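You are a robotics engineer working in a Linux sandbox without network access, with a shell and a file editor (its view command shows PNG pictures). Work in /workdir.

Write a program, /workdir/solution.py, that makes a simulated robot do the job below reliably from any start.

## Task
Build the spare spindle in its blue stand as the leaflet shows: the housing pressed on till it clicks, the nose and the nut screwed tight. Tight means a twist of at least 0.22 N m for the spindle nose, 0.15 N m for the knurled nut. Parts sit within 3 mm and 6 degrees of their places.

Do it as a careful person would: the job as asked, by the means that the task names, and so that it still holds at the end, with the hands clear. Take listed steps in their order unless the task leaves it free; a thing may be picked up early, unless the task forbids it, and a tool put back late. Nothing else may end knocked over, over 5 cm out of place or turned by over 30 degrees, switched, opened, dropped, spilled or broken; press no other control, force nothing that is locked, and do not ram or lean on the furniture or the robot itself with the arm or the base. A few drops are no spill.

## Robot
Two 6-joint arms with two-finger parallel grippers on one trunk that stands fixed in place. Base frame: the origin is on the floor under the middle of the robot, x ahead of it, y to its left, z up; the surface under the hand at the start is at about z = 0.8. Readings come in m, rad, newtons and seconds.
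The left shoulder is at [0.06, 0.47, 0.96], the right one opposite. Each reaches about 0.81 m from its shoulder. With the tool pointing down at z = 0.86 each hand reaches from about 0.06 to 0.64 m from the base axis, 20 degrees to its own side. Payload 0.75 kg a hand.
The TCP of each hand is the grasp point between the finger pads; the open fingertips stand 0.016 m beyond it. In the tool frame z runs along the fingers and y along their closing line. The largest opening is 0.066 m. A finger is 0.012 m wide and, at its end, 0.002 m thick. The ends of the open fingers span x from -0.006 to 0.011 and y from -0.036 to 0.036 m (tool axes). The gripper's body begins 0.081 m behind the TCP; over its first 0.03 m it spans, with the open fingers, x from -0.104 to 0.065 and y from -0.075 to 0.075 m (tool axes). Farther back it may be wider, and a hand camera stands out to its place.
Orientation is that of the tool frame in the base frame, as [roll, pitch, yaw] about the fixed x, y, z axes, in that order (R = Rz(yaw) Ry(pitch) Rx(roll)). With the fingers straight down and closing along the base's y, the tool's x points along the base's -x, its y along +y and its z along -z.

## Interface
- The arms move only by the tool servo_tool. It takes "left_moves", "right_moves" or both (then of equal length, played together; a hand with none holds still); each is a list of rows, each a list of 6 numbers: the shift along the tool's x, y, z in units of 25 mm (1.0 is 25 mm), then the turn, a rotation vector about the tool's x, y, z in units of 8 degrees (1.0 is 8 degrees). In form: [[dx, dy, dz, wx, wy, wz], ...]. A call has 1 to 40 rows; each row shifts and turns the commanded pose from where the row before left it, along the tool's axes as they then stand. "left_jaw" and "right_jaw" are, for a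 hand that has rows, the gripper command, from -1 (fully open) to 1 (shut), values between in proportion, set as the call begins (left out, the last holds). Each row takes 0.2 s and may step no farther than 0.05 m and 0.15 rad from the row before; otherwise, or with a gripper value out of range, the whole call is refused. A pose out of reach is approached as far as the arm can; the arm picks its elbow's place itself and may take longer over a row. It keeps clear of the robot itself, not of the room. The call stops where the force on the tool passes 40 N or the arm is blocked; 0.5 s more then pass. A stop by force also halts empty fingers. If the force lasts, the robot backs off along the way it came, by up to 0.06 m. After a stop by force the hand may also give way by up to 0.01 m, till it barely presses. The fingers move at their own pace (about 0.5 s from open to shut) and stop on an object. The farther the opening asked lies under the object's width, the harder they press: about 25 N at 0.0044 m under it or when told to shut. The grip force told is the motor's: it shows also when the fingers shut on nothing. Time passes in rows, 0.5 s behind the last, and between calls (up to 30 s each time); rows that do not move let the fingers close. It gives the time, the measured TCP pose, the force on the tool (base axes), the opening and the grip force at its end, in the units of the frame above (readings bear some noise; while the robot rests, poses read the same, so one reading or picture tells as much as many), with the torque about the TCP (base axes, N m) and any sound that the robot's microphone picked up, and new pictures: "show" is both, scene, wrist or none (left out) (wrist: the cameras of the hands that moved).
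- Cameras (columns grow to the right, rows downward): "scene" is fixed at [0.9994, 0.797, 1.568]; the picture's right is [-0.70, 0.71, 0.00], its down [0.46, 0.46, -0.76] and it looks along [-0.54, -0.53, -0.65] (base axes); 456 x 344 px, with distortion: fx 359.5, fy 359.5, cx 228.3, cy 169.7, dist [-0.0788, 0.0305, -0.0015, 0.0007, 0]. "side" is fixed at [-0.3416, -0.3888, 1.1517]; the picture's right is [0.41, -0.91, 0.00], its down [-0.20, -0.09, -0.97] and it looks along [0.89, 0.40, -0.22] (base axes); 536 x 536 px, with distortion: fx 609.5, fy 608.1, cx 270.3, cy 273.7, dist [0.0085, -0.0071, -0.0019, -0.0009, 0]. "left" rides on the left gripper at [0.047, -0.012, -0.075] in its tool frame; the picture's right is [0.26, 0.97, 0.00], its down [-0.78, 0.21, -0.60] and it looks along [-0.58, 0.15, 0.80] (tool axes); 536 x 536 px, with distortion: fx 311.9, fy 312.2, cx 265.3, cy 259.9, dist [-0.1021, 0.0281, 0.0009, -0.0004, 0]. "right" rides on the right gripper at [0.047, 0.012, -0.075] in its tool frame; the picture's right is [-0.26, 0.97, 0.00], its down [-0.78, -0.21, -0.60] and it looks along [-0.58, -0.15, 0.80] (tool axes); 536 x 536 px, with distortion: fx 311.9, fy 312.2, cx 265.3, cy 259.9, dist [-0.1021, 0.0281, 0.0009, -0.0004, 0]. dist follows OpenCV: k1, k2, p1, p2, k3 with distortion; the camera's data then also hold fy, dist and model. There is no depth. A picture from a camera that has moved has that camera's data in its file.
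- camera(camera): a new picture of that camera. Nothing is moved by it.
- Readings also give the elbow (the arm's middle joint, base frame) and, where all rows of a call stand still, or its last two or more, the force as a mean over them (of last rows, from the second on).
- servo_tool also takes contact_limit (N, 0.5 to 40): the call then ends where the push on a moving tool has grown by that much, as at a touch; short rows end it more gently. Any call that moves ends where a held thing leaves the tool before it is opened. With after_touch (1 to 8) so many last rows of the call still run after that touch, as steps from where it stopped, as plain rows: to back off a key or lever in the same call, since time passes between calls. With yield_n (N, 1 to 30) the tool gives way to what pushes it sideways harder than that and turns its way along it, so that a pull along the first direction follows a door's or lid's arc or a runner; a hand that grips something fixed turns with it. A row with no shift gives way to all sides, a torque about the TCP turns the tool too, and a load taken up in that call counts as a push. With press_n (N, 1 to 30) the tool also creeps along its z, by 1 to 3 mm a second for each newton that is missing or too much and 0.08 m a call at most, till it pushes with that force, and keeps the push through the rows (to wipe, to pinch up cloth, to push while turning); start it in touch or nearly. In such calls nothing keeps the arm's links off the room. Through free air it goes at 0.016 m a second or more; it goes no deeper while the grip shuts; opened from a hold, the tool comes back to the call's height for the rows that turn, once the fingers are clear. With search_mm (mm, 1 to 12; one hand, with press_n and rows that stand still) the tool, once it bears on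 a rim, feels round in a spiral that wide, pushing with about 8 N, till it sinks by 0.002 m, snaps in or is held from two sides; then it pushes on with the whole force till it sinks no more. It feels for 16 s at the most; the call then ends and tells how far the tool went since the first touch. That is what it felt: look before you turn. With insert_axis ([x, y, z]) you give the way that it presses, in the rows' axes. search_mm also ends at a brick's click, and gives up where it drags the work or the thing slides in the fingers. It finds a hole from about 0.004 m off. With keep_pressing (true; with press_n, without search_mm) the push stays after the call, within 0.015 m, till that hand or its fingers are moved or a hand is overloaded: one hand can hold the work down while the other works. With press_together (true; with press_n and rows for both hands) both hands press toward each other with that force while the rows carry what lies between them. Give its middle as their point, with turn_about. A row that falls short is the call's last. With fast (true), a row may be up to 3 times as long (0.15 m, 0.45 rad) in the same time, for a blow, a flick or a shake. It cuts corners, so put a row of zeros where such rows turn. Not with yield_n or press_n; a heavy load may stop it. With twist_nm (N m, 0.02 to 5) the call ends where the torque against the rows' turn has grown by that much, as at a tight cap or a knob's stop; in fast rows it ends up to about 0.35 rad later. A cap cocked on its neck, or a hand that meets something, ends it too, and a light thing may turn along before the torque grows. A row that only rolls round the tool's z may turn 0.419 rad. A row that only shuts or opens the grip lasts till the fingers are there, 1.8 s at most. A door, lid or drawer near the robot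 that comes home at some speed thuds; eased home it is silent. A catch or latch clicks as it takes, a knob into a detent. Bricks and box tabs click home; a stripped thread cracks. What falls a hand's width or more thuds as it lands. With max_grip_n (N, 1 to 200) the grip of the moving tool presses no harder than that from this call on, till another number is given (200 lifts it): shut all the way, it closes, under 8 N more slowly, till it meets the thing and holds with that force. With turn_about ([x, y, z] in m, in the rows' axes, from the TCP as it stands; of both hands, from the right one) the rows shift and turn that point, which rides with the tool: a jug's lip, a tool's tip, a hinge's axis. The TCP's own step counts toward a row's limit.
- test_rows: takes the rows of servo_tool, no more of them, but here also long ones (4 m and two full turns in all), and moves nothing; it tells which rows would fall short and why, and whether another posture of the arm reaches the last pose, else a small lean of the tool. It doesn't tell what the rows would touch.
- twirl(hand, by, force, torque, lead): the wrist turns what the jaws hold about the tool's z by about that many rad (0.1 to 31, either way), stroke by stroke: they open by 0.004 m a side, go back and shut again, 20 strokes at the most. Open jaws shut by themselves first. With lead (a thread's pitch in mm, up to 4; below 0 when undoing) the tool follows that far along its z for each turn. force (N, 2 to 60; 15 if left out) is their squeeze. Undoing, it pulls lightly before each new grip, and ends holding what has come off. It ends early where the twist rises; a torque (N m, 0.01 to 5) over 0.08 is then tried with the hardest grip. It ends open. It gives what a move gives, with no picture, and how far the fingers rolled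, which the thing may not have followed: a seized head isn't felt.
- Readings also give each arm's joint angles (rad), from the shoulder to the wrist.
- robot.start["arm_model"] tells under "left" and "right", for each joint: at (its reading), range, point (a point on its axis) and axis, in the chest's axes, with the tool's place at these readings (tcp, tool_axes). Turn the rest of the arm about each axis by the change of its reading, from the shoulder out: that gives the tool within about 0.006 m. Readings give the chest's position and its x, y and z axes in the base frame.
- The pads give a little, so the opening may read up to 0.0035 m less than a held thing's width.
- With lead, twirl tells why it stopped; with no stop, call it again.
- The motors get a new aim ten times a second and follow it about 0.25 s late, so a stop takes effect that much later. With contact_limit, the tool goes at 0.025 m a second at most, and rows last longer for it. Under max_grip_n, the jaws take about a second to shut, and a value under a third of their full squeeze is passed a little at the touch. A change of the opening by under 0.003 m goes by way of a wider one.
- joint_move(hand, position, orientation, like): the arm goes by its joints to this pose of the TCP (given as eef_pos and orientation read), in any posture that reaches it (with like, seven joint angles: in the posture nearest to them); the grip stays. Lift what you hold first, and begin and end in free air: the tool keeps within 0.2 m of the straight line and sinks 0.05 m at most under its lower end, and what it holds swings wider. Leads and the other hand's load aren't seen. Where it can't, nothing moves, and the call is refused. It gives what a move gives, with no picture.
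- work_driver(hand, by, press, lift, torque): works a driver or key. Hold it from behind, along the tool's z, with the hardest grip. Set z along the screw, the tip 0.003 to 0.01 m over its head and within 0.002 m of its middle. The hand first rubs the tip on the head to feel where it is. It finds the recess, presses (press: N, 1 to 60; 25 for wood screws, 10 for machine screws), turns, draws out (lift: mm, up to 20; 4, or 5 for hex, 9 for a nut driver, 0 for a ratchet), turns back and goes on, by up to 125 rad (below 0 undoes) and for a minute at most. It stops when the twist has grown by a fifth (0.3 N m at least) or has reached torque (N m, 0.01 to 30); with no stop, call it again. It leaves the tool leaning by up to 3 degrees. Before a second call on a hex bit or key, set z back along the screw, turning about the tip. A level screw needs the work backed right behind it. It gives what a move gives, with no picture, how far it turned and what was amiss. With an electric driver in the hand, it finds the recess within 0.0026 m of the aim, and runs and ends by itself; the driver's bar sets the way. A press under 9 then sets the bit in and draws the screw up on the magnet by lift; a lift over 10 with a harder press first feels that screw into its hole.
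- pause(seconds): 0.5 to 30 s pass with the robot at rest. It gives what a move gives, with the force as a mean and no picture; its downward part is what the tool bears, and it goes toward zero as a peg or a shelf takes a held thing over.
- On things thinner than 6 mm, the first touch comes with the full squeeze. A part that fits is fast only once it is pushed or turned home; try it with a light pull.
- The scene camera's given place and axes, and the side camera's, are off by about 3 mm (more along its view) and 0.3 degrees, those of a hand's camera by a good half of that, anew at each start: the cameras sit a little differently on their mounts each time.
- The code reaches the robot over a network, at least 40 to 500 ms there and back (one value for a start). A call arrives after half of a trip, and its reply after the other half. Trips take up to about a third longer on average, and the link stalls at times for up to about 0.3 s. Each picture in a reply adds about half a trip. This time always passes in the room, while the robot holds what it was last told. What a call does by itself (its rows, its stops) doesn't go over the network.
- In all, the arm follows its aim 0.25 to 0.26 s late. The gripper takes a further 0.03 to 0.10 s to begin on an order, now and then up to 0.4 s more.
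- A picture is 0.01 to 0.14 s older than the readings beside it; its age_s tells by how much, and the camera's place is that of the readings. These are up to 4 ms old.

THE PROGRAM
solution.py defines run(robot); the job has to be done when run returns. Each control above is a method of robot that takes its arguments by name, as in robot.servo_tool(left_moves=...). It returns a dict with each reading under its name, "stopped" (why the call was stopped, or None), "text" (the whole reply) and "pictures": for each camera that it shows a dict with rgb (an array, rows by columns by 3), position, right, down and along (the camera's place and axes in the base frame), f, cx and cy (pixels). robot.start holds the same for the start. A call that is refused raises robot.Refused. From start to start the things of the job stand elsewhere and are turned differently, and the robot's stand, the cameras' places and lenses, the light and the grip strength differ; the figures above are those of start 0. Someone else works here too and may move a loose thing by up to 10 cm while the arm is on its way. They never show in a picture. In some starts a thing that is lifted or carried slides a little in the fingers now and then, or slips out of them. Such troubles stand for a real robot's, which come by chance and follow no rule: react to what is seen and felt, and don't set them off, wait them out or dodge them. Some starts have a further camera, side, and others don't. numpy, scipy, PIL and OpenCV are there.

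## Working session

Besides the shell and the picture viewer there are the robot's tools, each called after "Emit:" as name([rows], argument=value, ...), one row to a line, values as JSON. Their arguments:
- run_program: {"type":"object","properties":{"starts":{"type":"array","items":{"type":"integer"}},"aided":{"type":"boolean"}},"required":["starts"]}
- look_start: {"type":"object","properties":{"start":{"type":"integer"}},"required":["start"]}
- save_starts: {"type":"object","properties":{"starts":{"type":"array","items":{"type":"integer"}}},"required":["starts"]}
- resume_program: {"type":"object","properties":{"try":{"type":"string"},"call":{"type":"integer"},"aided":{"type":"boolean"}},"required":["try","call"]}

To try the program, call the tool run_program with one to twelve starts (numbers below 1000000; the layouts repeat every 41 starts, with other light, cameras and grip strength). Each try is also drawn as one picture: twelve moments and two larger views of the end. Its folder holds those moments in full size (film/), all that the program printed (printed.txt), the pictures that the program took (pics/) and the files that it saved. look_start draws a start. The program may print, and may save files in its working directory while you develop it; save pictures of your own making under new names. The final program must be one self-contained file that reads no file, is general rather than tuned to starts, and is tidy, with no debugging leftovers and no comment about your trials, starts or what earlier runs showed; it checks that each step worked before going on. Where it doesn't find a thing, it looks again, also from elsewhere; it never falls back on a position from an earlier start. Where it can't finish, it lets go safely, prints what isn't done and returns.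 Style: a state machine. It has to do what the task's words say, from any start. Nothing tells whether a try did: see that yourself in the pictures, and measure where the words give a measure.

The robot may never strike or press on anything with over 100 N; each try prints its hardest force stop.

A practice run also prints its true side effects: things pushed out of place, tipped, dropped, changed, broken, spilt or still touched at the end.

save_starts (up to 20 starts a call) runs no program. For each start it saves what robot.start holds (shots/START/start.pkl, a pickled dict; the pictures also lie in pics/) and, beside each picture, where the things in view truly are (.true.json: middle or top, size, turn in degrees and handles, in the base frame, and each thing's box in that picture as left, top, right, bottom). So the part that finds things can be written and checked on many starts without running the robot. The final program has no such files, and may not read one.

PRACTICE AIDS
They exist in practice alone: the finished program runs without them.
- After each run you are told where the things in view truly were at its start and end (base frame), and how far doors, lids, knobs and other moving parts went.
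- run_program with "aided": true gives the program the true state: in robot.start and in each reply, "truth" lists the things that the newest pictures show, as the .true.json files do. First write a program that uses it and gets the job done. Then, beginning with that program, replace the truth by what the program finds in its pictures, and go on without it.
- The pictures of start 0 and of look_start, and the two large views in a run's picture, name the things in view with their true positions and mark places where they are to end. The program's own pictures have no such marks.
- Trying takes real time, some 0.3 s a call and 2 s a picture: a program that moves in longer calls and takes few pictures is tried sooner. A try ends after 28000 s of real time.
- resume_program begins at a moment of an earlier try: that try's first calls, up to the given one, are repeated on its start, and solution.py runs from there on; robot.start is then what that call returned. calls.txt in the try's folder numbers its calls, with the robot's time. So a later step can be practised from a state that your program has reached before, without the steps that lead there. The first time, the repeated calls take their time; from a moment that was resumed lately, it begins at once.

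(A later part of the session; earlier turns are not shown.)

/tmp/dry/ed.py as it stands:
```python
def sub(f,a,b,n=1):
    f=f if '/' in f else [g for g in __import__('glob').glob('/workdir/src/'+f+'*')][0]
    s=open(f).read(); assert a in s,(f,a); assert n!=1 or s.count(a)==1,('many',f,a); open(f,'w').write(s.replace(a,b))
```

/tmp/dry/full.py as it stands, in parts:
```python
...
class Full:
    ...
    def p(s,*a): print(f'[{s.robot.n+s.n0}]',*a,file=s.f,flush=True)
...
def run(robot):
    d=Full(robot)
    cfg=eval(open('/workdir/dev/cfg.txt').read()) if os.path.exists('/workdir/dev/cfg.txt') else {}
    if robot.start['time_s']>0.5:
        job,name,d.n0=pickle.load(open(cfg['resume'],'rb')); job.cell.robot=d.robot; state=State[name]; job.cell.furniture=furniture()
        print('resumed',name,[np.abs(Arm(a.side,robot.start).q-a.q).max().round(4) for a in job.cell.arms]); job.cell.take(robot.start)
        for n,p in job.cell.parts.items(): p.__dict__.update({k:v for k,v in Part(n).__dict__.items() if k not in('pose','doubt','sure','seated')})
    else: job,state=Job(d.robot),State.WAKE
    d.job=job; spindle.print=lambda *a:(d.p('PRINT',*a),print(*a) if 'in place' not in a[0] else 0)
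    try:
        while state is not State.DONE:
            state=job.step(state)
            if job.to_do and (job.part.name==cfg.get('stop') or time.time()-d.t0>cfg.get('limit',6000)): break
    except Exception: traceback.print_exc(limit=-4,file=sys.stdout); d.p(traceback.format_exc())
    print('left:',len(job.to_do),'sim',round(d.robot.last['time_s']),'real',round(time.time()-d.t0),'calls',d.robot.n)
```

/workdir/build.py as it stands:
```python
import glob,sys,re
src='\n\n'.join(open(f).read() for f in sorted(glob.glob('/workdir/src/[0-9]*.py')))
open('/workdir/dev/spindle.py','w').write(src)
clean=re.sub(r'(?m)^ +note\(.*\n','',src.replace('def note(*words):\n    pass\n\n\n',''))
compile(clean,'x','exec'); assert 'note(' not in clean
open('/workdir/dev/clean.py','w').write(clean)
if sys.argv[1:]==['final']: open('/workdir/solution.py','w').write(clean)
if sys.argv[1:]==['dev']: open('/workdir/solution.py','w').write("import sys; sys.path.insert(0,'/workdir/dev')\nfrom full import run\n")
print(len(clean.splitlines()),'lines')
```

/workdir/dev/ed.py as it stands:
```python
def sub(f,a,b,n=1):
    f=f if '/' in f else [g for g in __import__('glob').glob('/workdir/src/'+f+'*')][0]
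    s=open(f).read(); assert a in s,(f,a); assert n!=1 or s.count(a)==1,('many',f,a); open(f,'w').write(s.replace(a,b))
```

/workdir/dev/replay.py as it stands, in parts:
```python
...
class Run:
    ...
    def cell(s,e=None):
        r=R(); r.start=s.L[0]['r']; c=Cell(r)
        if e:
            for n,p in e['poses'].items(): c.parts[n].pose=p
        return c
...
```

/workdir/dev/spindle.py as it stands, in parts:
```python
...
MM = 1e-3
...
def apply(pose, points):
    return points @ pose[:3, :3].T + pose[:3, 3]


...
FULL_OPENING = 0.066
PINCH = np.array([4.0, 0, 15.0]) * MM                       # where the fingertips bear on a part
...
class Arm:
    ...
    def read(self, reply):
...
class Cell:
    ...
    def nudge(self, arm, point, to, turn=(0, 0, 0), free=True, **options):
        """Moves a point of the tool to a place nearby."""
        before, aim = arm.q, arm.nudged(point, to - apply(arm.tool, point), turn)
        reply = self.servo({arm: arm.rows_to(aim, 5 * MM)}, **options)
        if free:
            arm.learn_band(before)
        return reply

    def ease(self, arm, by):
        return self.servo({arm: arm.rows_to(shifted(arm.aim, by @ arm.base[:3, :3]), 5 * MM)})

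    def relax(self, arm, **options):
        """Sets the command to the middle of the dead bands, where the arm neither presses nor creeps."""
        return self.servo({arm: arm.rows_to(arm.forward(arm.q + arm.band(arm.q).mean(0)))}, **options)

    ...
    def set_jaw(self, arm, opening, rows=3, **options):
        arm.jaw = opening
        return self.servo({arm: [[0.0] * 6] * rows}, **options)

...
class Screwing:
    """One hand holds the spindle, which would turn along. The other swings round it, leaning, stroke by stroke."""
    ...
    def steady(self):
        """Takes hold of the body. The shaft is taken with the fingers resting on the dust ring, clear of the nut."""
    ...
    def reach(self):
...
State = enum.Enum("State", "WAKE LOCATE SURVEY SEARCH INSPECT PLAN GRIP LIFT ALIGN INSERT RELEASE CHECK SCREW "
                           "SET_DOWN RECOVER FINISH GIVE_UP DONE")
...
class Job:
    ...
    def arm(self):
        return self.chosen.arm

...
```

```bash
cd /workdir/dev; python - <<'E'
from ed import sub
sub('/workdir/dev/full.py',"""    try:
        while state is not State.DONE:""","""    try:
        if 'exp' in cfg: exec(open(cfg['exp']).read(),{**vars(spindle),'job':job,'cell':job.cell,'d':d}); state=State[cfg.get('then','DONE')]
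        while state is not State.DONE:""")
E
cat > /workdir/dev/e1.py <<'E'
spindle=__import__('spindle'); spindle.note=lambda *a:None
def tr():
    o=''
    for x in d.robot.last.get('truth') or []:
        if x['name'] in('motor housing','rear cover','spindle nose'): o+=f" {x['name'].split()[-1][:3]}:{np.round((np.array(x['centre'][:2])-(.395,-.01))*1e3).astype(int)} y{x.get('yaw'):.0f} t{x.get('tilt')} z{x.get('foot_top_z')[0]*1e3-810:.0f}"
    return o
def say(w,arm):
    d.p(w,(apply(arm.tool,PINCH)*1e3).round(1),'F',arm.force,'T',arm.torque,cell.sounds,tr()); s=cell.sounds; cell.sounds=''; return s
S=Screwing(cell,job.part); cell.sounds=''
S.steady(); h=S.holder; say('held',h)
def ramp(arm,way,n,step=1.5):
    for k in range(n):
        cell.ease(arm,np.array(way)*step*MM)
        if 'pop' in say(f'push{way} {k}',arm): break
    cell.relax(arm); say('relaxed',arm); cell.set_jaw(arm,0,3); say('rest',arm)
def home(arm,p0):
    for k in range(2): cell.nudge(arm,PINCH,p0,free=False); say('home',arm)
    cell.relax(arm); say('relaxed',arm)
p0=apply(h.tool,PINCH)
ramp(h,(0,0,-1),16); home(h,p0)
ramp(h,(1,0,0),12); home(h,p0)
ramp(h,(0,1,0),12); home(h,p0)
ramp(h,(0,0,-1),6)
S.reach(); t=S.turner
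cell.set_jaw(t,0,6,max_grip_n=16); say('nose gripped',t)
ramp(t,(0,0,-1),14); say('holder',h)
cell.set_jaw(t,S.opening); say('nose free',t)
cell.set_jaw(h,FULL_OPENING); say('holder open',h)
cell.set_jaw(t,0,6,max_grip_n=16); say('nose gripped',t)
ramp(t,(0,0,-1),14)
cell.set_jaw(t,S.opening); say('nose free',t)
cell.set_jaw(h,0,6,max_grip_n=4); say('holder light',h)
cell.set_jaw(h,0,6,max_grip_n=200); say('holder hard',h)
E
echo "{'resume':'/workdir/runs/040_start85/ck/297_668.8_SCREW.pkl','exp':'/workdir/dev/e1.py'}" > cfg.txt; cd ..; python build.py dev; sed -n 296,299p runs/040_start85/calls.txt; cat dev/logw.py | head -40
```

```text
2105 lines
296 668.0 s servo_tool
297 668.8 s servo_tool
298 679.5 s servo_tool
299 696.7 s servo_tool
"""Development wrapper: logs every call and reply."""
import pickle, cv2, numpy as np, time, os
class Log:
    def __init__(s, robot, path='log.pkl'):
        s._r=robot; s.Refused=robot.Refused; s.start=robot.start; s.n=0; s._f=open(path,'wb'); s.tag=''
        s._put('start',{},robot.start,0)
    def _put(s,name,kw,r,dt):
        q=dict(r)
        if 'pictures' in q and q['pictures']:
            q['pictures']={c:{**p,'rgb':cv2.imencode('.png',np.ascontiguousarray(p['rgb']))[1]} for c,p in q['pictures'].items()}
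        pickle.dump(dict(n=s.n,name=name,kw=kw,r=q,dt=dt,tag=s.tag),s._f); s._f.flush()
    def __getattr__(s,name):
        f=getattr(s._r,name)
        def g(**kw):
            t=time.time(); s.n+=1
            try: r=f(**kw)
            except s.Refused as e:
                s._put(name,kw,{'refused':str(e)},time.time()-t); raise
            s._put(name,kw,r,time.time()-t); s.last=r; return r
        return g
def load(path,decode=True):
    out=[]
    with open(path,'rb') as f:
        while True:
            try: e=pickle.load(f)
            except EOFError: break
            if decode:
                for p in (e['r'].get('pictures') or {}).values(): p['rgb']=cv2.imdecode(p['rgb'],1)
            if out and e['name']=='camera': e['r']={**{k:x for k,x in out[-1]['r'].items() if k!='pictures'},**e['r']}
            out.append(e)
    return out
```

Emit:
resume_program(try="040_start85", call=297, aided=true)

```text
start 85: the program ran to its end; ended at 801 s after 102 calls; force stops 0; side effects: sp housing is still touched; picture: runs/041_start85/film.png
truly, at the start (base frame, m): rear cover middle [0.431, 0.057, 0.823], turned 17.0 degrees; small bearing middle [0.396, -0.098, 0.806], turned -24.0 degrees; rotor middle [0.625, 0.265, 0.89], turned -90.0 degrees; cooling fan middle [0.463, 0.189, 0.815], turned -93.0 degrees; large bearing middle [0.398, 0.127, 0.806], turned 169.0 degrees; dust ring middle [0.476, -0.187, 0.814], turned 135.0 degrees; brass collet middle [0.45, -0.084, 0.819], turned -160.0 degrees; long trimming burr middle [0.635, -0.18, 0.835], turned -90.0 degrees; motor housing middle [0.43, 0.296, 0.847], turned -85.0 degrees; spindle nose middle [0.564, -0.085, 0.828], turned -70.0 degrees; knurled nut middle [0.524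, -0.267, 0.811], turned 142.0 degrees; spindle build stand middle [0.545, 0.04, 0.826], turned -90.0 degrees; spindle kit board middle [0.55, 0.04, 0.82], turned -90.0 degrees
truly, at the end (base frame, m): rear cover middle [0.547, 0.041, 0.848], turned 27.0 degrees; small bearing middle [0.547, 0.041, 0.861], turned -133.0 degrees; rotor middle [0.547, 0.041, 0.917], turned -150.0 degrees; cooling fan middle [0.547, 0.041, 0.932], turned 19.0 degrees; large bearing middle [0.547, 0.041, 0.943], turned -70.0 degrees; dust ring middle [0.477, -0.187, 0.814], turned 135.0 degrees; brass collet middle [0.451, -0.084, 0.819], turned -160.0 degrees; long trimming burr middle [0.636, -0.18, 0.835], turned -90.0 degrees; motor housing middle [0.547, 0.041, 0.893], turned 136.0 degrees; spindle nose middle [0.548, 0.041, 0.943], turned -121.0 degrees; knurled nut middle [0.524, -0.267, 0.811], turned 142.0 degrees; spindle build stand middle [0.546, 0.04, 0.826], turned -90.0 degrees; spindle kit board middle [0.551, 0.04, 0.82], turned -90.0 degrees; toggle clamp lever middle [0.779, -0.047, 0.917], turned to -0.0 degrees (shut 0.0, open 62.0); black router burr middle [0.84, 0.231, 0.85], turned 0.0 degrees; collet nut middle [0.84, 0.258, 0.85], turned 0.0 degrees
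truly, parts that move: toggle clamp lever turns from 0 (shut) to 62 (open) degrees: -0 at the start, -0 to -0 on the way, -0 at the end; toggle clamp arm turns from -1 (shut) to 100 (open) degrees: 0 at the start, 0 to 0 on the way, 0 at the end
resumed SCREW [np.float64(0.0032), np.float64(0.0074)]
left: 5 sim 801 real 244 calls 102
```

```bash
cd /workdir; cut -c1-210 runs/041_start85/notes.txt | sed 's/  */ /g'
```

```text
[307] held [ 0.3 0.8 80.9] F [-1.6 -2. 0.4] T [ 0.1 0.04 -0.06] snap cov:[151 50] y25 t0 z25 hou:[151 50] y133 t0 z44 nos:[151 50] y-122 t0 z114
[308] push(0, 0, -1) 0 [ 0.3 0.8 81. ] F [-3.9 -3.7 0.6] T [ 0.14 0.04 -0.05] cov:[151 50] y25 t0 z25 hou:[151 50] y133 t0 z44 nos:[151 50] y-122 t0 z114
[309] push(0, 0, -1) 1 [ 0.3 0.9 81. ] F [-4.6 -5.1 0.4] T [ 0.11 0.07 -0.03] cov:[151 50] y25 t0 z25 hou:[151 50] y133 t0 z44 nos:[151 50] y-121 t0 z114
[310] push(0, 0, -1) 2 [ 0.3 0.9 81. ] F [-6.3 -5.9 0.2] T [ 0.02 0.11 -0.04] cov:[151 50] y25 t0 z25 hou:[151 50] y133 t0 z44 nos:[151 50] y-121 t0 z114
[311] push(0, 0, -1) 3 [ 0.3 0.9 80.9] F [-7.7 -6.9 0.3] T [-0.06 0.17 -0.07] cov:[151 50] y25 t0 z25 hou:[151 50] y133 t0 z44 nos:[151 50] y-121 t0 z114
[312] push(0, 0, -1) 4 [ 0.4 0.9 80.9] F [-8.8 -7.9 1.9] T [-0.19 0.21 -0.15] cov:[151 50] y25 t0 z25 hou:[151 50] y133 t0 z44 nos:[151 50] y-121 t0 z114
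[313] push(0, 0, -1) 5 [ 0.4 1. 81. ] F [-8.7 -8.9 2.3] T [-0.23 0.2 -0.13] cov:[151 50] y25 t0 z25 hou:[151 50] y133 t0 z44 nos:[151 50] y-121 t0 z114
[314] push(0, 0, -1) 6 [ 0.4 1. 80.9] F [-10.3 -10.2 4.3] T [-0.2 0.15 -0.09] cov:[151 50] y25 t0 z25 hou:[151 50] y133 t0 z44 nos:[151 50] y-121 t0 z114
[315] push(0, 0, -1) 7 [ 0.5 1. 80.9] F [-10.9 -10.7 5.2] T [-0.22 0.2 -0.06] cov:[151 50] y25 t0 z25 hou:[151 50] y133 t0 z44 nos:[151 50] y-121 t0 z114
[316] push(0, 0, -1) 8 [ 0.5 1.1 80.9] F [-12.3 -11. 6.1] T [-0.17 0.23 -0.09] cov:[151 50] y25 t0 z25 hou:[151 50] y133 t0 z44 nos:[151 50] y-121 t0 z114
[317] push(0, 0, -1) 9 [ 0.6 1.2 80.9] F [-8.4 -8.2 3.8] T [-0.14 0.27 -0.08] cov:[151 50] y25 t0 z25 hou:[151 50] y133 t0 z44 nos:[151 51] y-121 t0 z114
[318] push(0, 0, -1) 10 [ 0.7 1.6 80.9] F [-12.5 -12.1 6.8] T [-0.12 0.32 -0.04] cov:[151 50] y25 t0 z25 hou:[151 51] y133 t0 z44 nos:[151 51] y-121 t0 z114
[319] push(0, 0, -1) 11 [ 0.6 1.7 80.9] F [-10.2 -9.4 6.3] T [-0.14 0.3 -0.05] cov:[151 50] y25 t0 z25 hou:[151 51] y133 t0 z44 nos:[151 51] y-122 t0 z114
[320] push(0, 0, -1) 12 [ 0.8 2. 81. ] F [-13.6 -11.6 7.8] T [-0.11 0.4 -0.11] cov:[151 51] y25 t1 z25 hou:[151 51] y133 t1 z44 nos:[152 51] y-122 t1 z114
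[321] push(0, 0, -1) 13 [ 0.7 2.1 81. ] F [-11.4 -10.6 8.1] T [-0.15 0.31 -0.08] cov:[151 51] y25 t1 z25 hou:[151 51] y133 t1 z44 nos:[152 52] y-122 t1 z114
[322] push(0, 0, -1) 14 [ 0.7 2.1 81. ] F [-12.4 -12.3 9.7] T [-0.11 0.28 -0.05] cov:[151 51] y25 t1 z25 hou:[151 51] y133 t1 z44 nos:[152 52] y-122 t1 z114
[323] push(0, 0, -1) 15 [ 0.8 2.2 81. ] F [-13.4 -12.3 9.6] T [-0.08 0.29 -0.03] cov:[151 51] y25 t1 z25 hou:[151 51] y133 t1 z44 nos:[152 52] y-122 t1 z114
[324] relaxed [ 0.6 2.3 81.2] F [-7.7 -6. 3. ] T [ 0.01 0.05 -0.08] cov:[151 51] y25 t1 z25 hou:[152 51] y133 t1 z44 nos:[152 52] y-122 t1 z114
[325] rest [ 0.6 2.3 81.3] F [-4.7 -4.7 1.3] T [0.08 0.09 0.01] cov:[151 51] y25 t1 z25 hou:[151 51] y133 t1 z44 nos:[152 52] y-121 t1 z114
[326] home [ 0.4 1.9 81.1] F [ 4.4 3. -2.9] T [ 0.25 -0.1 0.03] cov:[151 51] y25 t1 z25 hou:[151 51] y134 t1 z44 nos:[152 51] y-121 t1 z114
[327] home [ 0.2 1.6 81. ] F [ 4.5 4.5 -3.6] T [ 0.17 -0.2 0.01] cov:[151 50] y25 t0 z25 hou:[151 50] y134 t0 z44 nos:[151 51] y-121 t0 z114
[328] relaxed [ 0.2 1.4 80.9] F [-2.4 -3.3 0.7] T [ 0.28 -0.11 0.01] cov:[151 50] y25 t0 z25 hou:[151 50] y134 t0 z44 nos:[151 50] y-121 t0 z114
[329] push(1, 0, 0) 0 [ 0.3 1.8 81. ] F [-6.5 -4.7 0.1] T [ 0.09 -0.01 -0.08] cov:[151 50] y25 t0 z25 hou:[151 51] y134 t0 z44 nos:[152 51] y-121 t0 z114
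[330] push(1, 0, 0) 1 [ 0.4 1.8 81.1] F [-7.9 -6.5 0.8] T [ 0.04 0.02 -0.05] cov:[151 50] y26 t1 z25 hou:[152 51] y134 t1 z44 nos:[152 51] y-121 t1 z114
[331] push(1, 0, 0) 2 [ 1.1 2.9 81.4] F [-12.2 -9.4 -0.1] T [-0.1 0.29 0. ] cov:[151 51] y25 t2 z25 hou:[152 52] y134 t2 z44 nos:[153 53] y-120 t2 z113
[332] push(1, 0, 0) 3 [ 1.5 3.6 81.8] F [-13.3 -10.4 0.8] T [-0.08 0.32 -0.07] cov:[151 51] y25 t3 z24 hou:[152 52] y134 t3 z44 nos:[154 54] y-120 t3 z113
[333] push(1, 0, 0) 4 [ 2.1 4.5 82.2] F [-13.3 -9.6 -0.3] T [-0.1 0.37 -0.04] cov:[151 51] y25 t4 z24 hou:[153 53] y134 t4 z44 nos:[154 56] y-120 t4 z113
[334] push(1, 0, 0) 5 [ 2.3 5.1 82.9] F [-13.9 -10.1 0.3] T [-0.1 0.44 -0.02] cov:[152 51] y25 t4 z24 hou:[153 54] y134 t4 z43 nos:[155 57] y-120 t4 z113
[335] push(1, 0, 0) 6 [ 3. 6.2 83. ] F [-15.3 -9.8 1.5] T [-0.13 0.48 0.02] cov:[152 51] y25 t6 z24 hou:[154 55] y135 t6 z43 nos:[156 59] y-120 t6 z113
[336] push(1, 0, 0) 7 [ 3.3 7.3 83.7] F [-14.4 -9.6 0.6] T [-0.03 0.54 -0.02] cov:[152 51] y25 t7 z24 hou:[154 56] y135 t7 z43 nos:[157 61] y-120 t7 z112
[337] push(1, 0, 0) 8 [ 3.7 8.1 84. ] F [-16.8 -9.2 2.5] T [-0.07 0.55 -0.02] cov:[152 51] y25 t8 z23 hou:[154 57] y135 t8 z43 nos:[157 63] y-120 t8 z112
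[338] push(1, 0, 0) 9 [ 4.1 9.2 84.5] F [-16.2 -10.2 1.7] T [-0.07 0.6 0.04] cov:[152 52] y25 t9 z23 hou:[155 58] y135 t9 z42 nos:[158 65] y-120 t9 z112
[339] push(1, 0, 0) 10 [ 4.6 10.7 85. ] F [-16.8 -10.9 3. ] T [-0.06 0.63 0.04] cov:[152 52] y25 t11 z23 hou:[155 59] y135 t11 z42 nos:[159 68] y-120 t11 z111
[340] push(1, 0, 0) 11 [ 4.9 11.6 85.2] F [-17.4 -9.9 2.8] T [-0.06 0.65 0.03] cov:[152 52] y25 t11 z23 hou:[156 60] y135 t11 z42 nos:[159 69] y-120 t11 z111
[341] relaxed [ 4.9 11.9 85.3] F [-6.5 -5.4 0.3] T [0.05 0.06 0.04] cov:[152 52] y26 t12 z23 hou:[156 60] y135 t12 z42 nos:[160 70] y-120 t12 z111
[342] rest [ 4.8 12. 85.3] F [-7.5 -6. 0.2] T [-0.01 0.11 -0.02] cov:[152 52] y26 t12 z23 hou:[156 60] y136 t12 z42 nos:[160 70] y-120 t12 z111
[343] home [ 2. 3.1 82.4] F [ 6.5 5.9 -4.4] T [ 0.12 -0.14 -0.12] cov:[151 50] y27 t3 z25 hou:[153 52] y136 t3 z44 nos:[155 53] y-119 t3 z113
[344] home [ 0.6 0.8 81.6] F [ 8.3 9. -4.3] T [ 0.01 -0.31 -0.05] cov:[151 50] y27 t1 z25 hou:[152 49] y136 t1 z44 nos:[152 49] y-119 t1 z113
[345] relaxed [ 0.2 1.1 81.2] F [-6.2 -4. -0.2] T [ 0.01 -0.17 -0.05] cov:[151 50] y27 t0 z25 hou:[151 50] y136 t0 z44 nos:[151 50] y-119 t0 z114
[346] push(0, 1, 0) 0 [ 0.2 1.3 81.2] F [-6.2 -5.8 -0.3] T [-0.02 -0.09 0.06] cov:[151 50] y27 t0 z25 hou:[151 50] y136 t0 z44 nos:[151 50] y-119 t0 z114
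[347] push(0, 1, 0) 1 [ 0.9 2.1 81.3] F [-7.9 -8.9 -1. ] T [-0.05 0.02 -0.01] cov:[151 50] y27 t1 z25 hou:[152 51] y136 t1 z44 nos:[153 51] y-119 t1 z113
[348] push(0, 1, 0) 2 [ 1.2 2.4 81.4] F [-11.6 -10.4 0.2] T [-0.09 0.1 -0.03] cov:[152 51] y27 t1 z25 hou:[152 51] y136 t1 z44 nos:[153 51] y-119 t1 z113
[349] push(0, 1, 0) 3 [ 2. 3.9 82.1] F [-11.3 -11.3 0.4] T [-0.09 0.21 0.02] cov:[152 51] y27 t3 z25 hou:[153 52] y136 t3 z44 nos:[154 54] y-119 t3 z113
[350] push(0, 1, 0) 4 [ 2.1 5.3 82.4] F [-11.8 -10.8 -1. ] T [-0.15 0.22 0.04] cov:[152 51] y27 t4 z24 hou:[153 54] y136 t4 z44 nos:[155 56] y-119 t4 z113
[351] push(0, 1, 0) 5 [ 2.5 6.9 83.5] F [ -9.4 -10.7 -0.4] T [-0.07 0.25 0.06] cov:[152 51] y27 t5 z24 hou:[153 55] y136 t5 z43 nos:[156 59] y-119 t5 z113
[352] push(0, 1, 0) 6 [ 2.7 7.6 83.7] F [ -9.2 -11.7 0.5] T [-0.18 0.22 0.07] cov:[152 52] y27 t6 z24 hou:[154 56] y136 t6 z43 nos:[156 61] y-119 t6 z113
[353] push(0, 1, 0) 7 [ 3.1 9.2 84.1] F [-11.7 -11.2 -0.3] T [-0.13 0.24 0.02] cov:[152 52] y27 t8 z23 hou:[154 57] y136 t8 z43 nos:[156 63] y-119 t8 z112
[354] push(0, 1, 0) 8 [ 3.4 10.6 84.5] F [-10.3 -11.1 0.2] T [-0.1 0.26 0.04] cov:[152 52] y26 t9 z23 hou:[154 59] y136 t9 z42 nos:[157 66] y-119 t9 z112
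[355] push(0, 1, 0) 9 [ 4. 12.1 85.2] F [-11.3 -11.6 0.2] T [-0.23 0.25 0.01] cov:[152 52] y26 t11 z23 hou:[154 60] y136 t11 z42 nos:[157 69] y-119 t11 z111
[356] push(0, 1, 0) 10 [ 3.7 13.1 85.3] F [ -9.2 -12.3 1.2] T [-0.22 0.23 0.05] cov:[152 53] y26 t12 z23 hou:[154 61] y136 t12 z42 nos:[158 71] y-119 t12 z110
[357] push(0, 1, 0) 11 [ 4.1 15.9 86. ] F [ -9.5 -11.2 0.8] T [-0.11 0.18 0.03] cov:[152 53] y26 t15 z22 hou:[155 64] y137 t15 z41 nos:[158 76] y-119 t15 z109
[358] relaxed [ 4. 16.4 86.1] F [-5.2 -4.7 -0.3] T [ 0.09 -0.03 0.01] cov:[152 53] y26 t15 z22 hou:[155 64] y137 t15 z41 nos:[158 77] y-119 t15 z108
[359] rest [ 3.8 16.5 86.1] F [-3.9 -3.4 -1.2] T [0.05 0.03 0.06] cov:[152 53] y26 t15 z22 hou:[155 65] y137 t15 z41 nos:[158 77] y-119 t15 z108
[360] home [ 1.1 5. 85.4] F [10.9 12.3 -3.3] T [ 0.11 -0.21 -0.11] cov:[151 50] y27 t5 z26 hou:[152 53] y136 t5 z45 nos:[154 57] y-119 t5 z115
[361] home [ 0.3 1.6 86.8] F [10. 11.8 -1. ] T [ 0.13 -0.19 -0.11] cov:[151 49] y27 t1 z30 hou:[151 50] y136 t1 z49 nos:[152 51] y-119 t1 z118
[362] relaxed [ 0.4 2.2 86.4] F [-3.5 -0.9 -2.4] T [0.06 0.04 0.07] cov:[151 50] y27 t2 z29 hou:[151 51] y136 t2 z48 nos:[152 52] y-119 t2 z118
[363] push(0, 0, -1) 0 [ 0.1 2.3 83.9] F [-3.7 -1.3 -6.6] T [ 0.15 -0.1 0.06] cov:[151 50] y27 t2 z26 hou:[151 51] y136 t2 z45 nos:[152 53] y-119 t2 z115
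[364] push(0, 0, -1) 1 [ 0.1 2.4 82. ] F [-7.1 -3.6 -4. ] T [-0.03 0.03 -0.04] cov:[151 50] y27 t1 z25 hou:[151 51] y136 t1 z44 nos:[152 52] y-119 t1 z114
[365] push(0, 0, -1) 2 [ 0.1 2.4 82. ] F [-6.7 -4.7 -1.3] T [-0.09 0. -0.06] cov:[151 50] y27 t1 z25 hou:[151 51] y136 t1 z44 nos:[152 52] y-119 t1 z114
[366] push(0, 0, -1) 3 [ 0.1 2.4 81.9] F [-7.2 -5.4 -1. ] T [-0.1 -0.04 -0.08] cov:[151 50] y27 t1 z25 hou:[151 51] y136 t1 z44 nos:[152 52] y-119 t1 z114
[367] push(0, 0, -1) 4 [ 0.2 2.4 81.9] F [-7.3 -4.7 -0.3] T [-0.1 0.04 -0.04] cov:[151 50] y27 t1 z25 hou:[151 51] y136 t1 z44 nos:[152 52] y-119 t1 z114
[368] push(0, 0, -1) 5 [ 0.3 2.4 81.8] F [-8.6 -6.6 -0.3] T [-0.08 0.04 -0.01] cov:[151 50] y27 t1 z25 hou:[151 51] y136 t1 z44 nos:[152 52] y-119 t1 z114
[369] relaxed [ 0.4 2.8 81.9] F [-5.7 -4.7 -0.2] T [ 0.16 -0.01 0.04] cov:[151 51] y27 t1 z25 hou:[151 51] y136 t1 z44 nos:[152 52] y-118 t1 z113
[370] rest [ 0.4 2.8 81.9] F [-4.7 -3.4 -1.2] T [0.18 0.03 0.06] cov:[151 51] y27 t1 z25 hou:[152 52] y136 t1 z44 nos:[152 53] y-118 t1 z113
[377] nose gripped [ -0.6 -1.2 122.8] F [-6.6 8.5 0.1] T [-0.06 -0.1 0.01] cov:[152 51] y27 t1 z25 hou:[152 52] y136 t1 z44 nos:[153 52] y-119 t1 z113
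[378] push(0, 0, -1) 0 [ -0.5 -1.3 122.8] F [-0.6 2.1 2.9] T [0.12 0.12 0.1 ] cov:[152 51] y27 t1 z25 hou:[152 52] y136 t1 z44 nos:[153 52] y-119 t1 z113
[379] push(0, 0, -1) 1 [ -0.3 -1.6 122.8] F [-0.6 -0.8 6.1] T [0.23 0.16 0.13] cov:[152 51] y27 t1 z25 hou:[152 52] y136 t1 z44 nos:[153 52] y-119 t1 z113
[380] push(0, 0, -1) 2 [ -0.1 -1.7 122.7] F [-1.1 0.1 6.8] T [0.26 0.18 0.13] cov:[152 51] y27 t1 z25 hou:[152 51] y136 t1 z44 nos:[153 52] y-119 t1 z113
[381] push(0, 0, -1) 3 [ 0.7 -2.6 122.1] F [ 3.4 -3.8 9.5] T [0.23 0.1 0.09] pop cov:[152 51] y27 t1 z25 hou:[153 51] y136 t1 z44 nos:[154 51] y-120 t1 z113
[382] relaxed [ -0.1 -1.8 121.6] F [-2.6 3. -5.4] T [-0.1 0. -0.01] snap cov:[152 51] y27 t1 z25 hou:[152 51] y136 t1 z44 nos:[153 52] y-121 t1 z114
[383] rest [ -0.1 -1.8 121.6] F [ 0. 1.1 -2.4] T [-0.11 0.12 -0.02] cov:[152 51] y27 t1 z25 hou:[152 51] y136 t1 z44 nos:[153 52] y-121 t1 z114
[383] holder [ 1.5 3. 81.7] F [-3.3 -4.2 -1.2] T [-0.01 0.11 0.03] cov:[152 51] y27 t1 z25 hou:[152 51] y136 t1 z44 nos:[153 52] y-121 t1 z114
[384] nose free [ 0.5 -2.1 124.1] F [-3.8 4.1 -1.4] T [-0.13 -0.07 -0.04] cov:[152 51] y27 t1 z25 hou:[152 51] y136 t1 z44 nos:[153 52] y-121 t1 z113
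[385] holder open [ 1.6 3.1 82. ] F [-3.3 -2.4 0.1] T [-0.04 -0.05 -0.05] cov:[152 51] y27 t0 z25 hou:[152 51] y136 t0 z44 nos:[152 51] y-121 t0 z114
[386] nose gripped [ 1.4 -2.8 128.1] F [-4.5 5.1 1.3] T [-0.02 -0.19 -0.05] cov:[152 51] y27 t0 z25 hou:[152 51] y136 t0 z44 nos:[152 51] y-121 t0 z114
[387] push(0, 0, -1) 0 [ 1.5 -2.9 128.1] F [ 2.7 -4.2 3.4] T [0.2 0.11 0.08] cov:[152 51] y27 t0 z25 hou:[152 51] y136 t0 z44 nos:[152 51] y-121 t0 z114
[388] push(0, 0, -1) 1 [ 1.7 -3. 128. ] F [ 2.3 -5. 7.1] T [0.24 0.19 0.11] cov:[152 51] y27 t0 z25 hou:[152 51] y136 t0 z44 nos:[152 51] y-121 t0 z114
[389] push(0, 0, -1) 2 [ 1.7 -2.9 128. ] F [ 3.2 -5.3 9.2] T [0.26 0.18 0.1 ] cov:[152 51] y27 t0 z25 hou:[152 51] y136 t0 z44 nos:[152 51] y-121 t0 z114
[390] push(0, 0, -1) 3 [ 1.7 -2.9 128. ] F [ 3.7 -7.5 9.8] T [0.29 0.22 0.08] cov:[152 51] y27 t0 z25 hou:[152 51] y136 t0 z44 nos:[152 51] y-121 t0 z114
[391] push(0, 0, -1) 4 [ 1.8 -2.9 128. ] F [-1.2 0.4 5.9] T [0.3 0.11 0.01] cov:[152 51] y27 t0 z25 hou:[152 51] y136 t0 z44 nos:[152 51] y-121 t0 z114
[392] push(0, 0, -1) 5 [ 1.9 -2.9 127.9] F [ 1.8 -5.2 11.5] T [0.35 0.2 0.1 ] cov:[152 51] y27 t0 z25 hou:[152 51] y136 t0 z44 nos:[152 51] y-121 t0 z114
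[393] push(0, 0, -1) 6 [ 1.9 -2.9 127.9] F [ 1.3 -5.6 11. ] T [0.39 0.19 0.09] cov:[152 51] y27 t0 z25 hou:[152 51] y136 t0 z44 nos:[152 51] y-121 t0 z114
[394] push(0, 0, -1) 7 [ 2. -2.9 127.8] F [-1.9 1.7 7.4] T [0.31 0.12 0.08] pop cov:[152 51] y27 t0 z25 hou:[152 51] y136 t0 z44 nos:[152 51] y-121 t0 z113
[395] relaxed [ 1.2 -2.1 130.8] F [-2.1 2.8 -4.3] T [ 0.03 -0.02 0.01] cov:[152 51] y27 t0 z25 hou:[151 51] y136 t0 z47 nos:[151 51] y-121 t0 z116
[396] rest [ 1. -2.4 130.3] F [ 2.3 -2.1 -3.1] T [0.1 0.02 0.05] cov:[152 51] y27 t0 z25 hou:[151 51] y137 t0 z46 nos:[151 51] y-121 t0 z116
[397] nose free [ 1.1 -2.5 130.6] F [-2.7 4.2 -1. ] T [-0.04 0. -0.01] cov:[152 51] y27 t0 z25 hou:[151 51] y137 t0 z45 nos:[151 51] y-121 t0 z115
[398] holder light [ 1.4 4. 84.7] F [-1.2 -0.6 -0.4] T [-0.13 -0.01 -0.09] cov:[152 51] y27 t0 z25 hou:[152 51] y137 t0 z45 nos:[152 51] y-121 t0 z115
[399] holder hard [ 1.7 3.9 84.6] F [ 0.9 -0.3 0.8] T [-0.11 0.03 0.03] cov:[152 51] y27 t0 z25 hou:[152 51] y136 t0 z45 nos:[153 51] y-121 t0 z114
```

```bash
cd /workdir; ls runs/037_start7 runs/036_start7; cut -c1-200 runs/037_start7/notes.txt 2>/dev/null | tail -45; ls dev
```

```text
runs/036_start7:
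calls.txt
film
film.png
fits.pkl
log.pkl
my
notes.txt
pics
printed.txt
solution.py

runs/037_start7:
calls.txt
film
film.png
fits.pkl
log.pkl
my
notes.txt
pics
printed.txt
solution.py
[634] nut [  1.   -1.  175.7] t1 y11.0 | rotor [ 1. -1. 29.] t1 y158.0
[635] back 113.7 pinch [  0.82  -1.02 182.61] F [-4.8 -5.9 -0.8] T [-0.01 -0.07 -0.04] roll 0.016 lag5 -0.01 open 41.0 hT [ 0.08 -0.06 -0.04] 160.4 [] 1402.3
[636] turn 31.8 pinch [  0.34  -0.58 182.46] F [-3.5 -7.2 -4.3] T [0.15 0.06 0.05] roll 0.016 lag5 0.083 open 23.2 hT [-0.04  0.02 -0.04] 160.4 [] 1410.6
[637] nut [  1.    0.  175.7] t1 y-75.0 | rotor [ 0. -1. 29.] t1 y158.0
[638] back 113.8 pinch [  0.15  -0.21 185.5 ] F [-6.2 -5.1 -1.8] T [-0.01 -0.09 -0.08] roll 0.046 lag5 -0.018 open 41.2 hT [ 0.02 -0.05 -0.06] 160.1 [] 1415.0
[639] turn 31.9 pinch [  0.66  -0.19 185.66] F [-4.5 -7.7 -1.4] T [ 0.17 -0.03  0.05] roll 0.008 lag5 0.109 open 23.8 hT [-0.09  0.09 -0.05] 160.1 [] 1420.0
[640] nut [  2.    0.  174.7] t1 y-157.0 | rotor [ 1.  0. 29.] t1 y158.0
[641] back 113.8 pinch [ -0.31   0.35 186.74] F [-6.2 -6.3 -3.4] T [ 0.05 -0.11 -0.07] roll 0.02 lag5 -0.057 open 42.0 hT [ 0.06 -0.02 -0.01] 160.1 [] 1424.5
[642] turn 32.0 pinch [  0.81   0.04 186.88] F [-2.6 -7.  -2. ] T [0.06 0.07 0.05] roll -0.012 lag5 0.073 open 23.9 hT [ 0.07 -0.06  0.02] 160.1 [] 1432.8
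[643] nut [  1.    0.  174.7] t1 y117.0 | rotor [ 0. -1. 29.] t1 y158.0
[644] back 113.9 pinch [ -0.19  -0.91 187.6 ] F [-6.1 -5.8 -3.1] T [ 0.05 -0.07 -0.08] roll 0.042 lag5 -0.049 open 40.8 hT [ 0.   -0.01 -0.04] 160.1 [] 1437.2
[645] turn 32.7 pinch [  0.77   0.06 187.76] F [-3.4 -5.8  0. ] T [-0.15  0.1   0.2 ] roll -0.219 lag5 0.211 open 23.2 hT [ 0.03  0.16 -0.12] 160.3 [] 1442.2
[646] nut [  2.    1.  174.7] t1 y34.0 | rotor [ 1.  0. 29.] t1 y158.0
[647] back 113.8 pinch [  0.08   0.08 186.56] F [-6.1 -6.  -1.7] T [ 0.03 -0.06 -0.05] roll 0.021 lag5 0.005 open 41.3 hT [ 0.03  0.01 -0.01] 159.9 [] 1446.6
[648] turn 32.4 pinch [  1.     0.62 186.09] F [-3.8 -7.9 -1.5] T [ 0.14 -0.05  0.33] roll -0.263 lag5 0.196 open 23.2 hT [ 0.11  0.12 -0.18] 159.8 [] 1454.9
[649] nut [  1.    0.  174.7] t1 y-40.0 | rotor [ 1.  0. 29.] t1 y158.0
[650] back 113.9 pinch [ -0.22   0.   186.4 ] F [-4.9 -5.1 -2.7] T [ 0.04 -0.05 -0.01] roll -0.015 lag5 0.003 open 41.2 hT [-0.01  0.01 -0.03] 159.8 [] 1459.2
[651] turn 32.3 pinch [  1.81   1.48 186.85] F [-4.5 -9.4  0.3] T [0.11 0.08 0.29] roll -0.214 lag5 0.185 open 23.4 hT [ 0.03  0.14 -0.08] 159.6 [] 1464.3
[652] nut [  2.    1.  173.7] t1 y-111.0 | rotor [ 1.  0. 29.] t1 y158.0
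[653] back 114.1 pinch [ -0.02   0.13 187.73] F [-5.6 -6.  -3. ] T [-0.01 -0.04 -0.06] roll 0.044 lag5 -0.005 open 41.3 hT [-0.01 -0.01 -0.03] 159.6 [] 1468.7
[654] turn 32.4 pinch [  1.04   1.58 187.84] F [-2.5 -7.8 -2. ] T [ 0.15 -0.02  0.26] roll -0.189 lag5 0.171 open 23.0 hT [ 0.03  0.01 -0.17] 159.3 [] 1477.1
[655] nut [  1.    1.  173.7] t1 y180.0 | rotor [ 0.  0. 29.] t1 y113.0
[656] back 114.0 pinch [ -0.01  -0.63 186.59] F [-4.9 -3.9 -1.3] T [-0.01 -0.01 -0.01] roll 0.008 lag5 0.0 open 41.2 hT [-0.02  0.02 -0.05] 159.3 [] 1481.5
[657] turn 31.9 pinch [  1.84   0.05 185.8 ] F [-2.  -6.3 -4.4] T [0.15 0.03 0.15] roll -0.079 lag5 0.094 open 22.9 hT [ 0.01 -0.05 -0.1 ] 159.3 [] 1486.7
[658] nut [ -1.   -2.  173.7] t1 y140.0 | rotor [ 0. -1. 29.] t1 y74.0
[659] back 113.7 pinch [ -0.09  -0.17 186.73] F [-6.8 -6.2 -2.1] T [ 0.02 -0.06 -0.06] roll 0.032 lag5 -0.0 open 41.2 hT [-0.05  0.   -0.09] 159.4 [] 1491.1
[660] turn 32.6 pinch [  1.41   2.33 187.8 ] F [-2.8 -7.1 -1.3] T [ 0.11 -0.12  0.33] roll -0.286 lag5 0.239 open 23.5 hT [-0.01  0.06 -0.22] 159.4 [] 1499.3
[661] nut [  0.    1.  173.7] t1 y72.0 | rotor [ 0.  0. 29.] t1 y8.0
[662] back 114.1 pinch [ -0.3    0.08 187.46] F [-6.1 -5.7 -2. ] T [ 0.04 -0.03  0.  ] roll -0.017 lag5 0.017 open 41.0 hT [-0.01 -0.02 -0.02] 159.4 [] 1503.7
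[663] turn 32.9 pinch [  1.32   2.85 187.55] F [-4.6 -7.3 -2.1] T [0.06 0.03 0.34] roll -0.286 lag5 0.299 open 23.2 hT [-0.04  0.16 -0.23] 159.1 [] 1508.7
[664] nut [  2.    2.  173.7] t1 y34.0 | rotor [ 1.  1. 29.] t1 y-29.0
[665] back 114.1 pinch [  0.21   0.47 187.09] F [-5.  -6.5 -3.5] T [ 0.02 -0.06 -0.05] roll 0.023 lag5 0.012 open 41.3 hT [ 0.04  0.01 -0.04] 159.1 [] 1513.1
[666] turn 32.2 pinch [  1.09   1.69 187.14] F [-2.5 -7.5 -2.3] T [ 0.02 -0.04  0.24] roll -0.22 lag5 0.124 open 23.9 hT [-0.02 -0.04 -0.19] 159.1 [] 1521.4
[667] nut [  1.    1.  173.7] t0 y-29.0 | rotor [ 0.  0. 29.] t1 y-91.0
[668] back 113.9 pinch [ -0.08   0.36 186.55] F [-6.3 -6.6 -2.4] T [ 0.02 -0.1  -0.01] roll -0.027 lag5 -0.001 open 40.9 hT [ 0.    0.   -0.08] 159.1 [] 1525.8
[669] dry 31.8 pinch [  0.66   3.42 187.92] F [-3.6 -5.4 -2.3] T [0.06 0.   0.06] roll -0.034 lag5 0.068 open 36.8 hT [-0.01 -0.03 -0.02] 159.1 [] 1533.5
[671] undo 34.5 pinch [  0.43   1.18 187.92] F [4.  9.3 2.5] T [-0.1  -0.04 -0.1 ] roll 0.048 lag5 -0.07 open 23.9 hT [ 0.09 -0.14 -0.03] 159.3 [] 1535.4
[672] undo 37.7 pinch [ -0.01   0.88 187.97] F [3.8 6.8 1.5] T [-0.07 -0.08 -0.07] roll 0.023 lag5 -0.017 open 23.9 hT [ 0.05 -0.11 -0.05] 159.3 [] 1536.2
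[673] nut [  0.    0.  173.7] t0 y-28.0 | rotor [ 0.  0. 29.] t0 y-91.0
[674] undo 40.7 pinch [  0.04   0.96 187.88] F [3.1 7.5 3. ] T [-0.15 -0.02 -0.07] roll 0.012 lag5 -0.029 open 23.3 hT [ 0.   -0.07  0.02] 159.3 [] 1537.3
[675] undo 42.9 pinch [ -0.34   0.81 187.91] F [4.6 9.2 2.6] T [-0.11  0.02 -0.17] roll 0.127 lag5 -0.216 open 22.9 hT [ 0.05 -0.11  0.12] 159.3 [] 1538.2
[676] nut [  0.    0.  173.7] t0 y-28.0 | rotor [ 0.  0. 29.] t0 y-90.0
[677] undo 46.0 pinch [ -0.85   0.48 187.69] F [3.8 8.5 3. ] T [-0.06  0.02 -0.21] roll 0.181 lag5 -0.213 open 22.9 hT [ 0.02 -0.1   0.14] 159.3 [] 1539.3
[678] undo 48.9 pinch [ -0.74   0.69 187.82] F [1.8 5.5 1.9] T [ 0.01  0.08 -0.23] roll 0.237 lag5 -0.215 open 22.9 hT [ 0.03 -0.06  0.15] 159.3 [] 1540.2
[679] nut [  0.    0.  173.7] t0 y-22.0 | rotor [ 0.  0. 29.] t0 y-86.0
__pycache__
ba.py
ba2.py
calls.py
cfg.txt
clean.py
devtools.py
dry.py
e1.py
ed.py
exp_all.py
exp_cover.py
exp_screw.py
exp_survey.py
finger.pkl
finger.py
full.py
kin.py
logw.py
mask_left.npy
mask_right.npy
mock.py
mont.py
plot.py
poses007.pkl
poses007b.pkl
rect.py
replay.py
show.py
spindle.py
stops.py
t1.py
t10.py
t11.py
t12.py
t13.py
t14.py
t15.py
t16.py
t17.py
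t18.py
t19.py
t2.py
t20.py
t21.py
t22.py
t23.py
t24.py
t25.py
t26.py
t27.py
t28.py
t29.py
t3.py
t30.py
t31.py
t32.py
t33.py
t34.py
t35.py
t36.py
t37.py
t37b.py
t38.py
t39.py
t4.py
t40.py
t41.py
t42.py
t43.py
t44.py
t45.py
t46.py
t47.py
t48.py
t49.py
t5.py
t50.py
t51.py
t52.py
t53.py
t6.py
t7.py
t8.py
t9.py
vis.py
zoom.py
```

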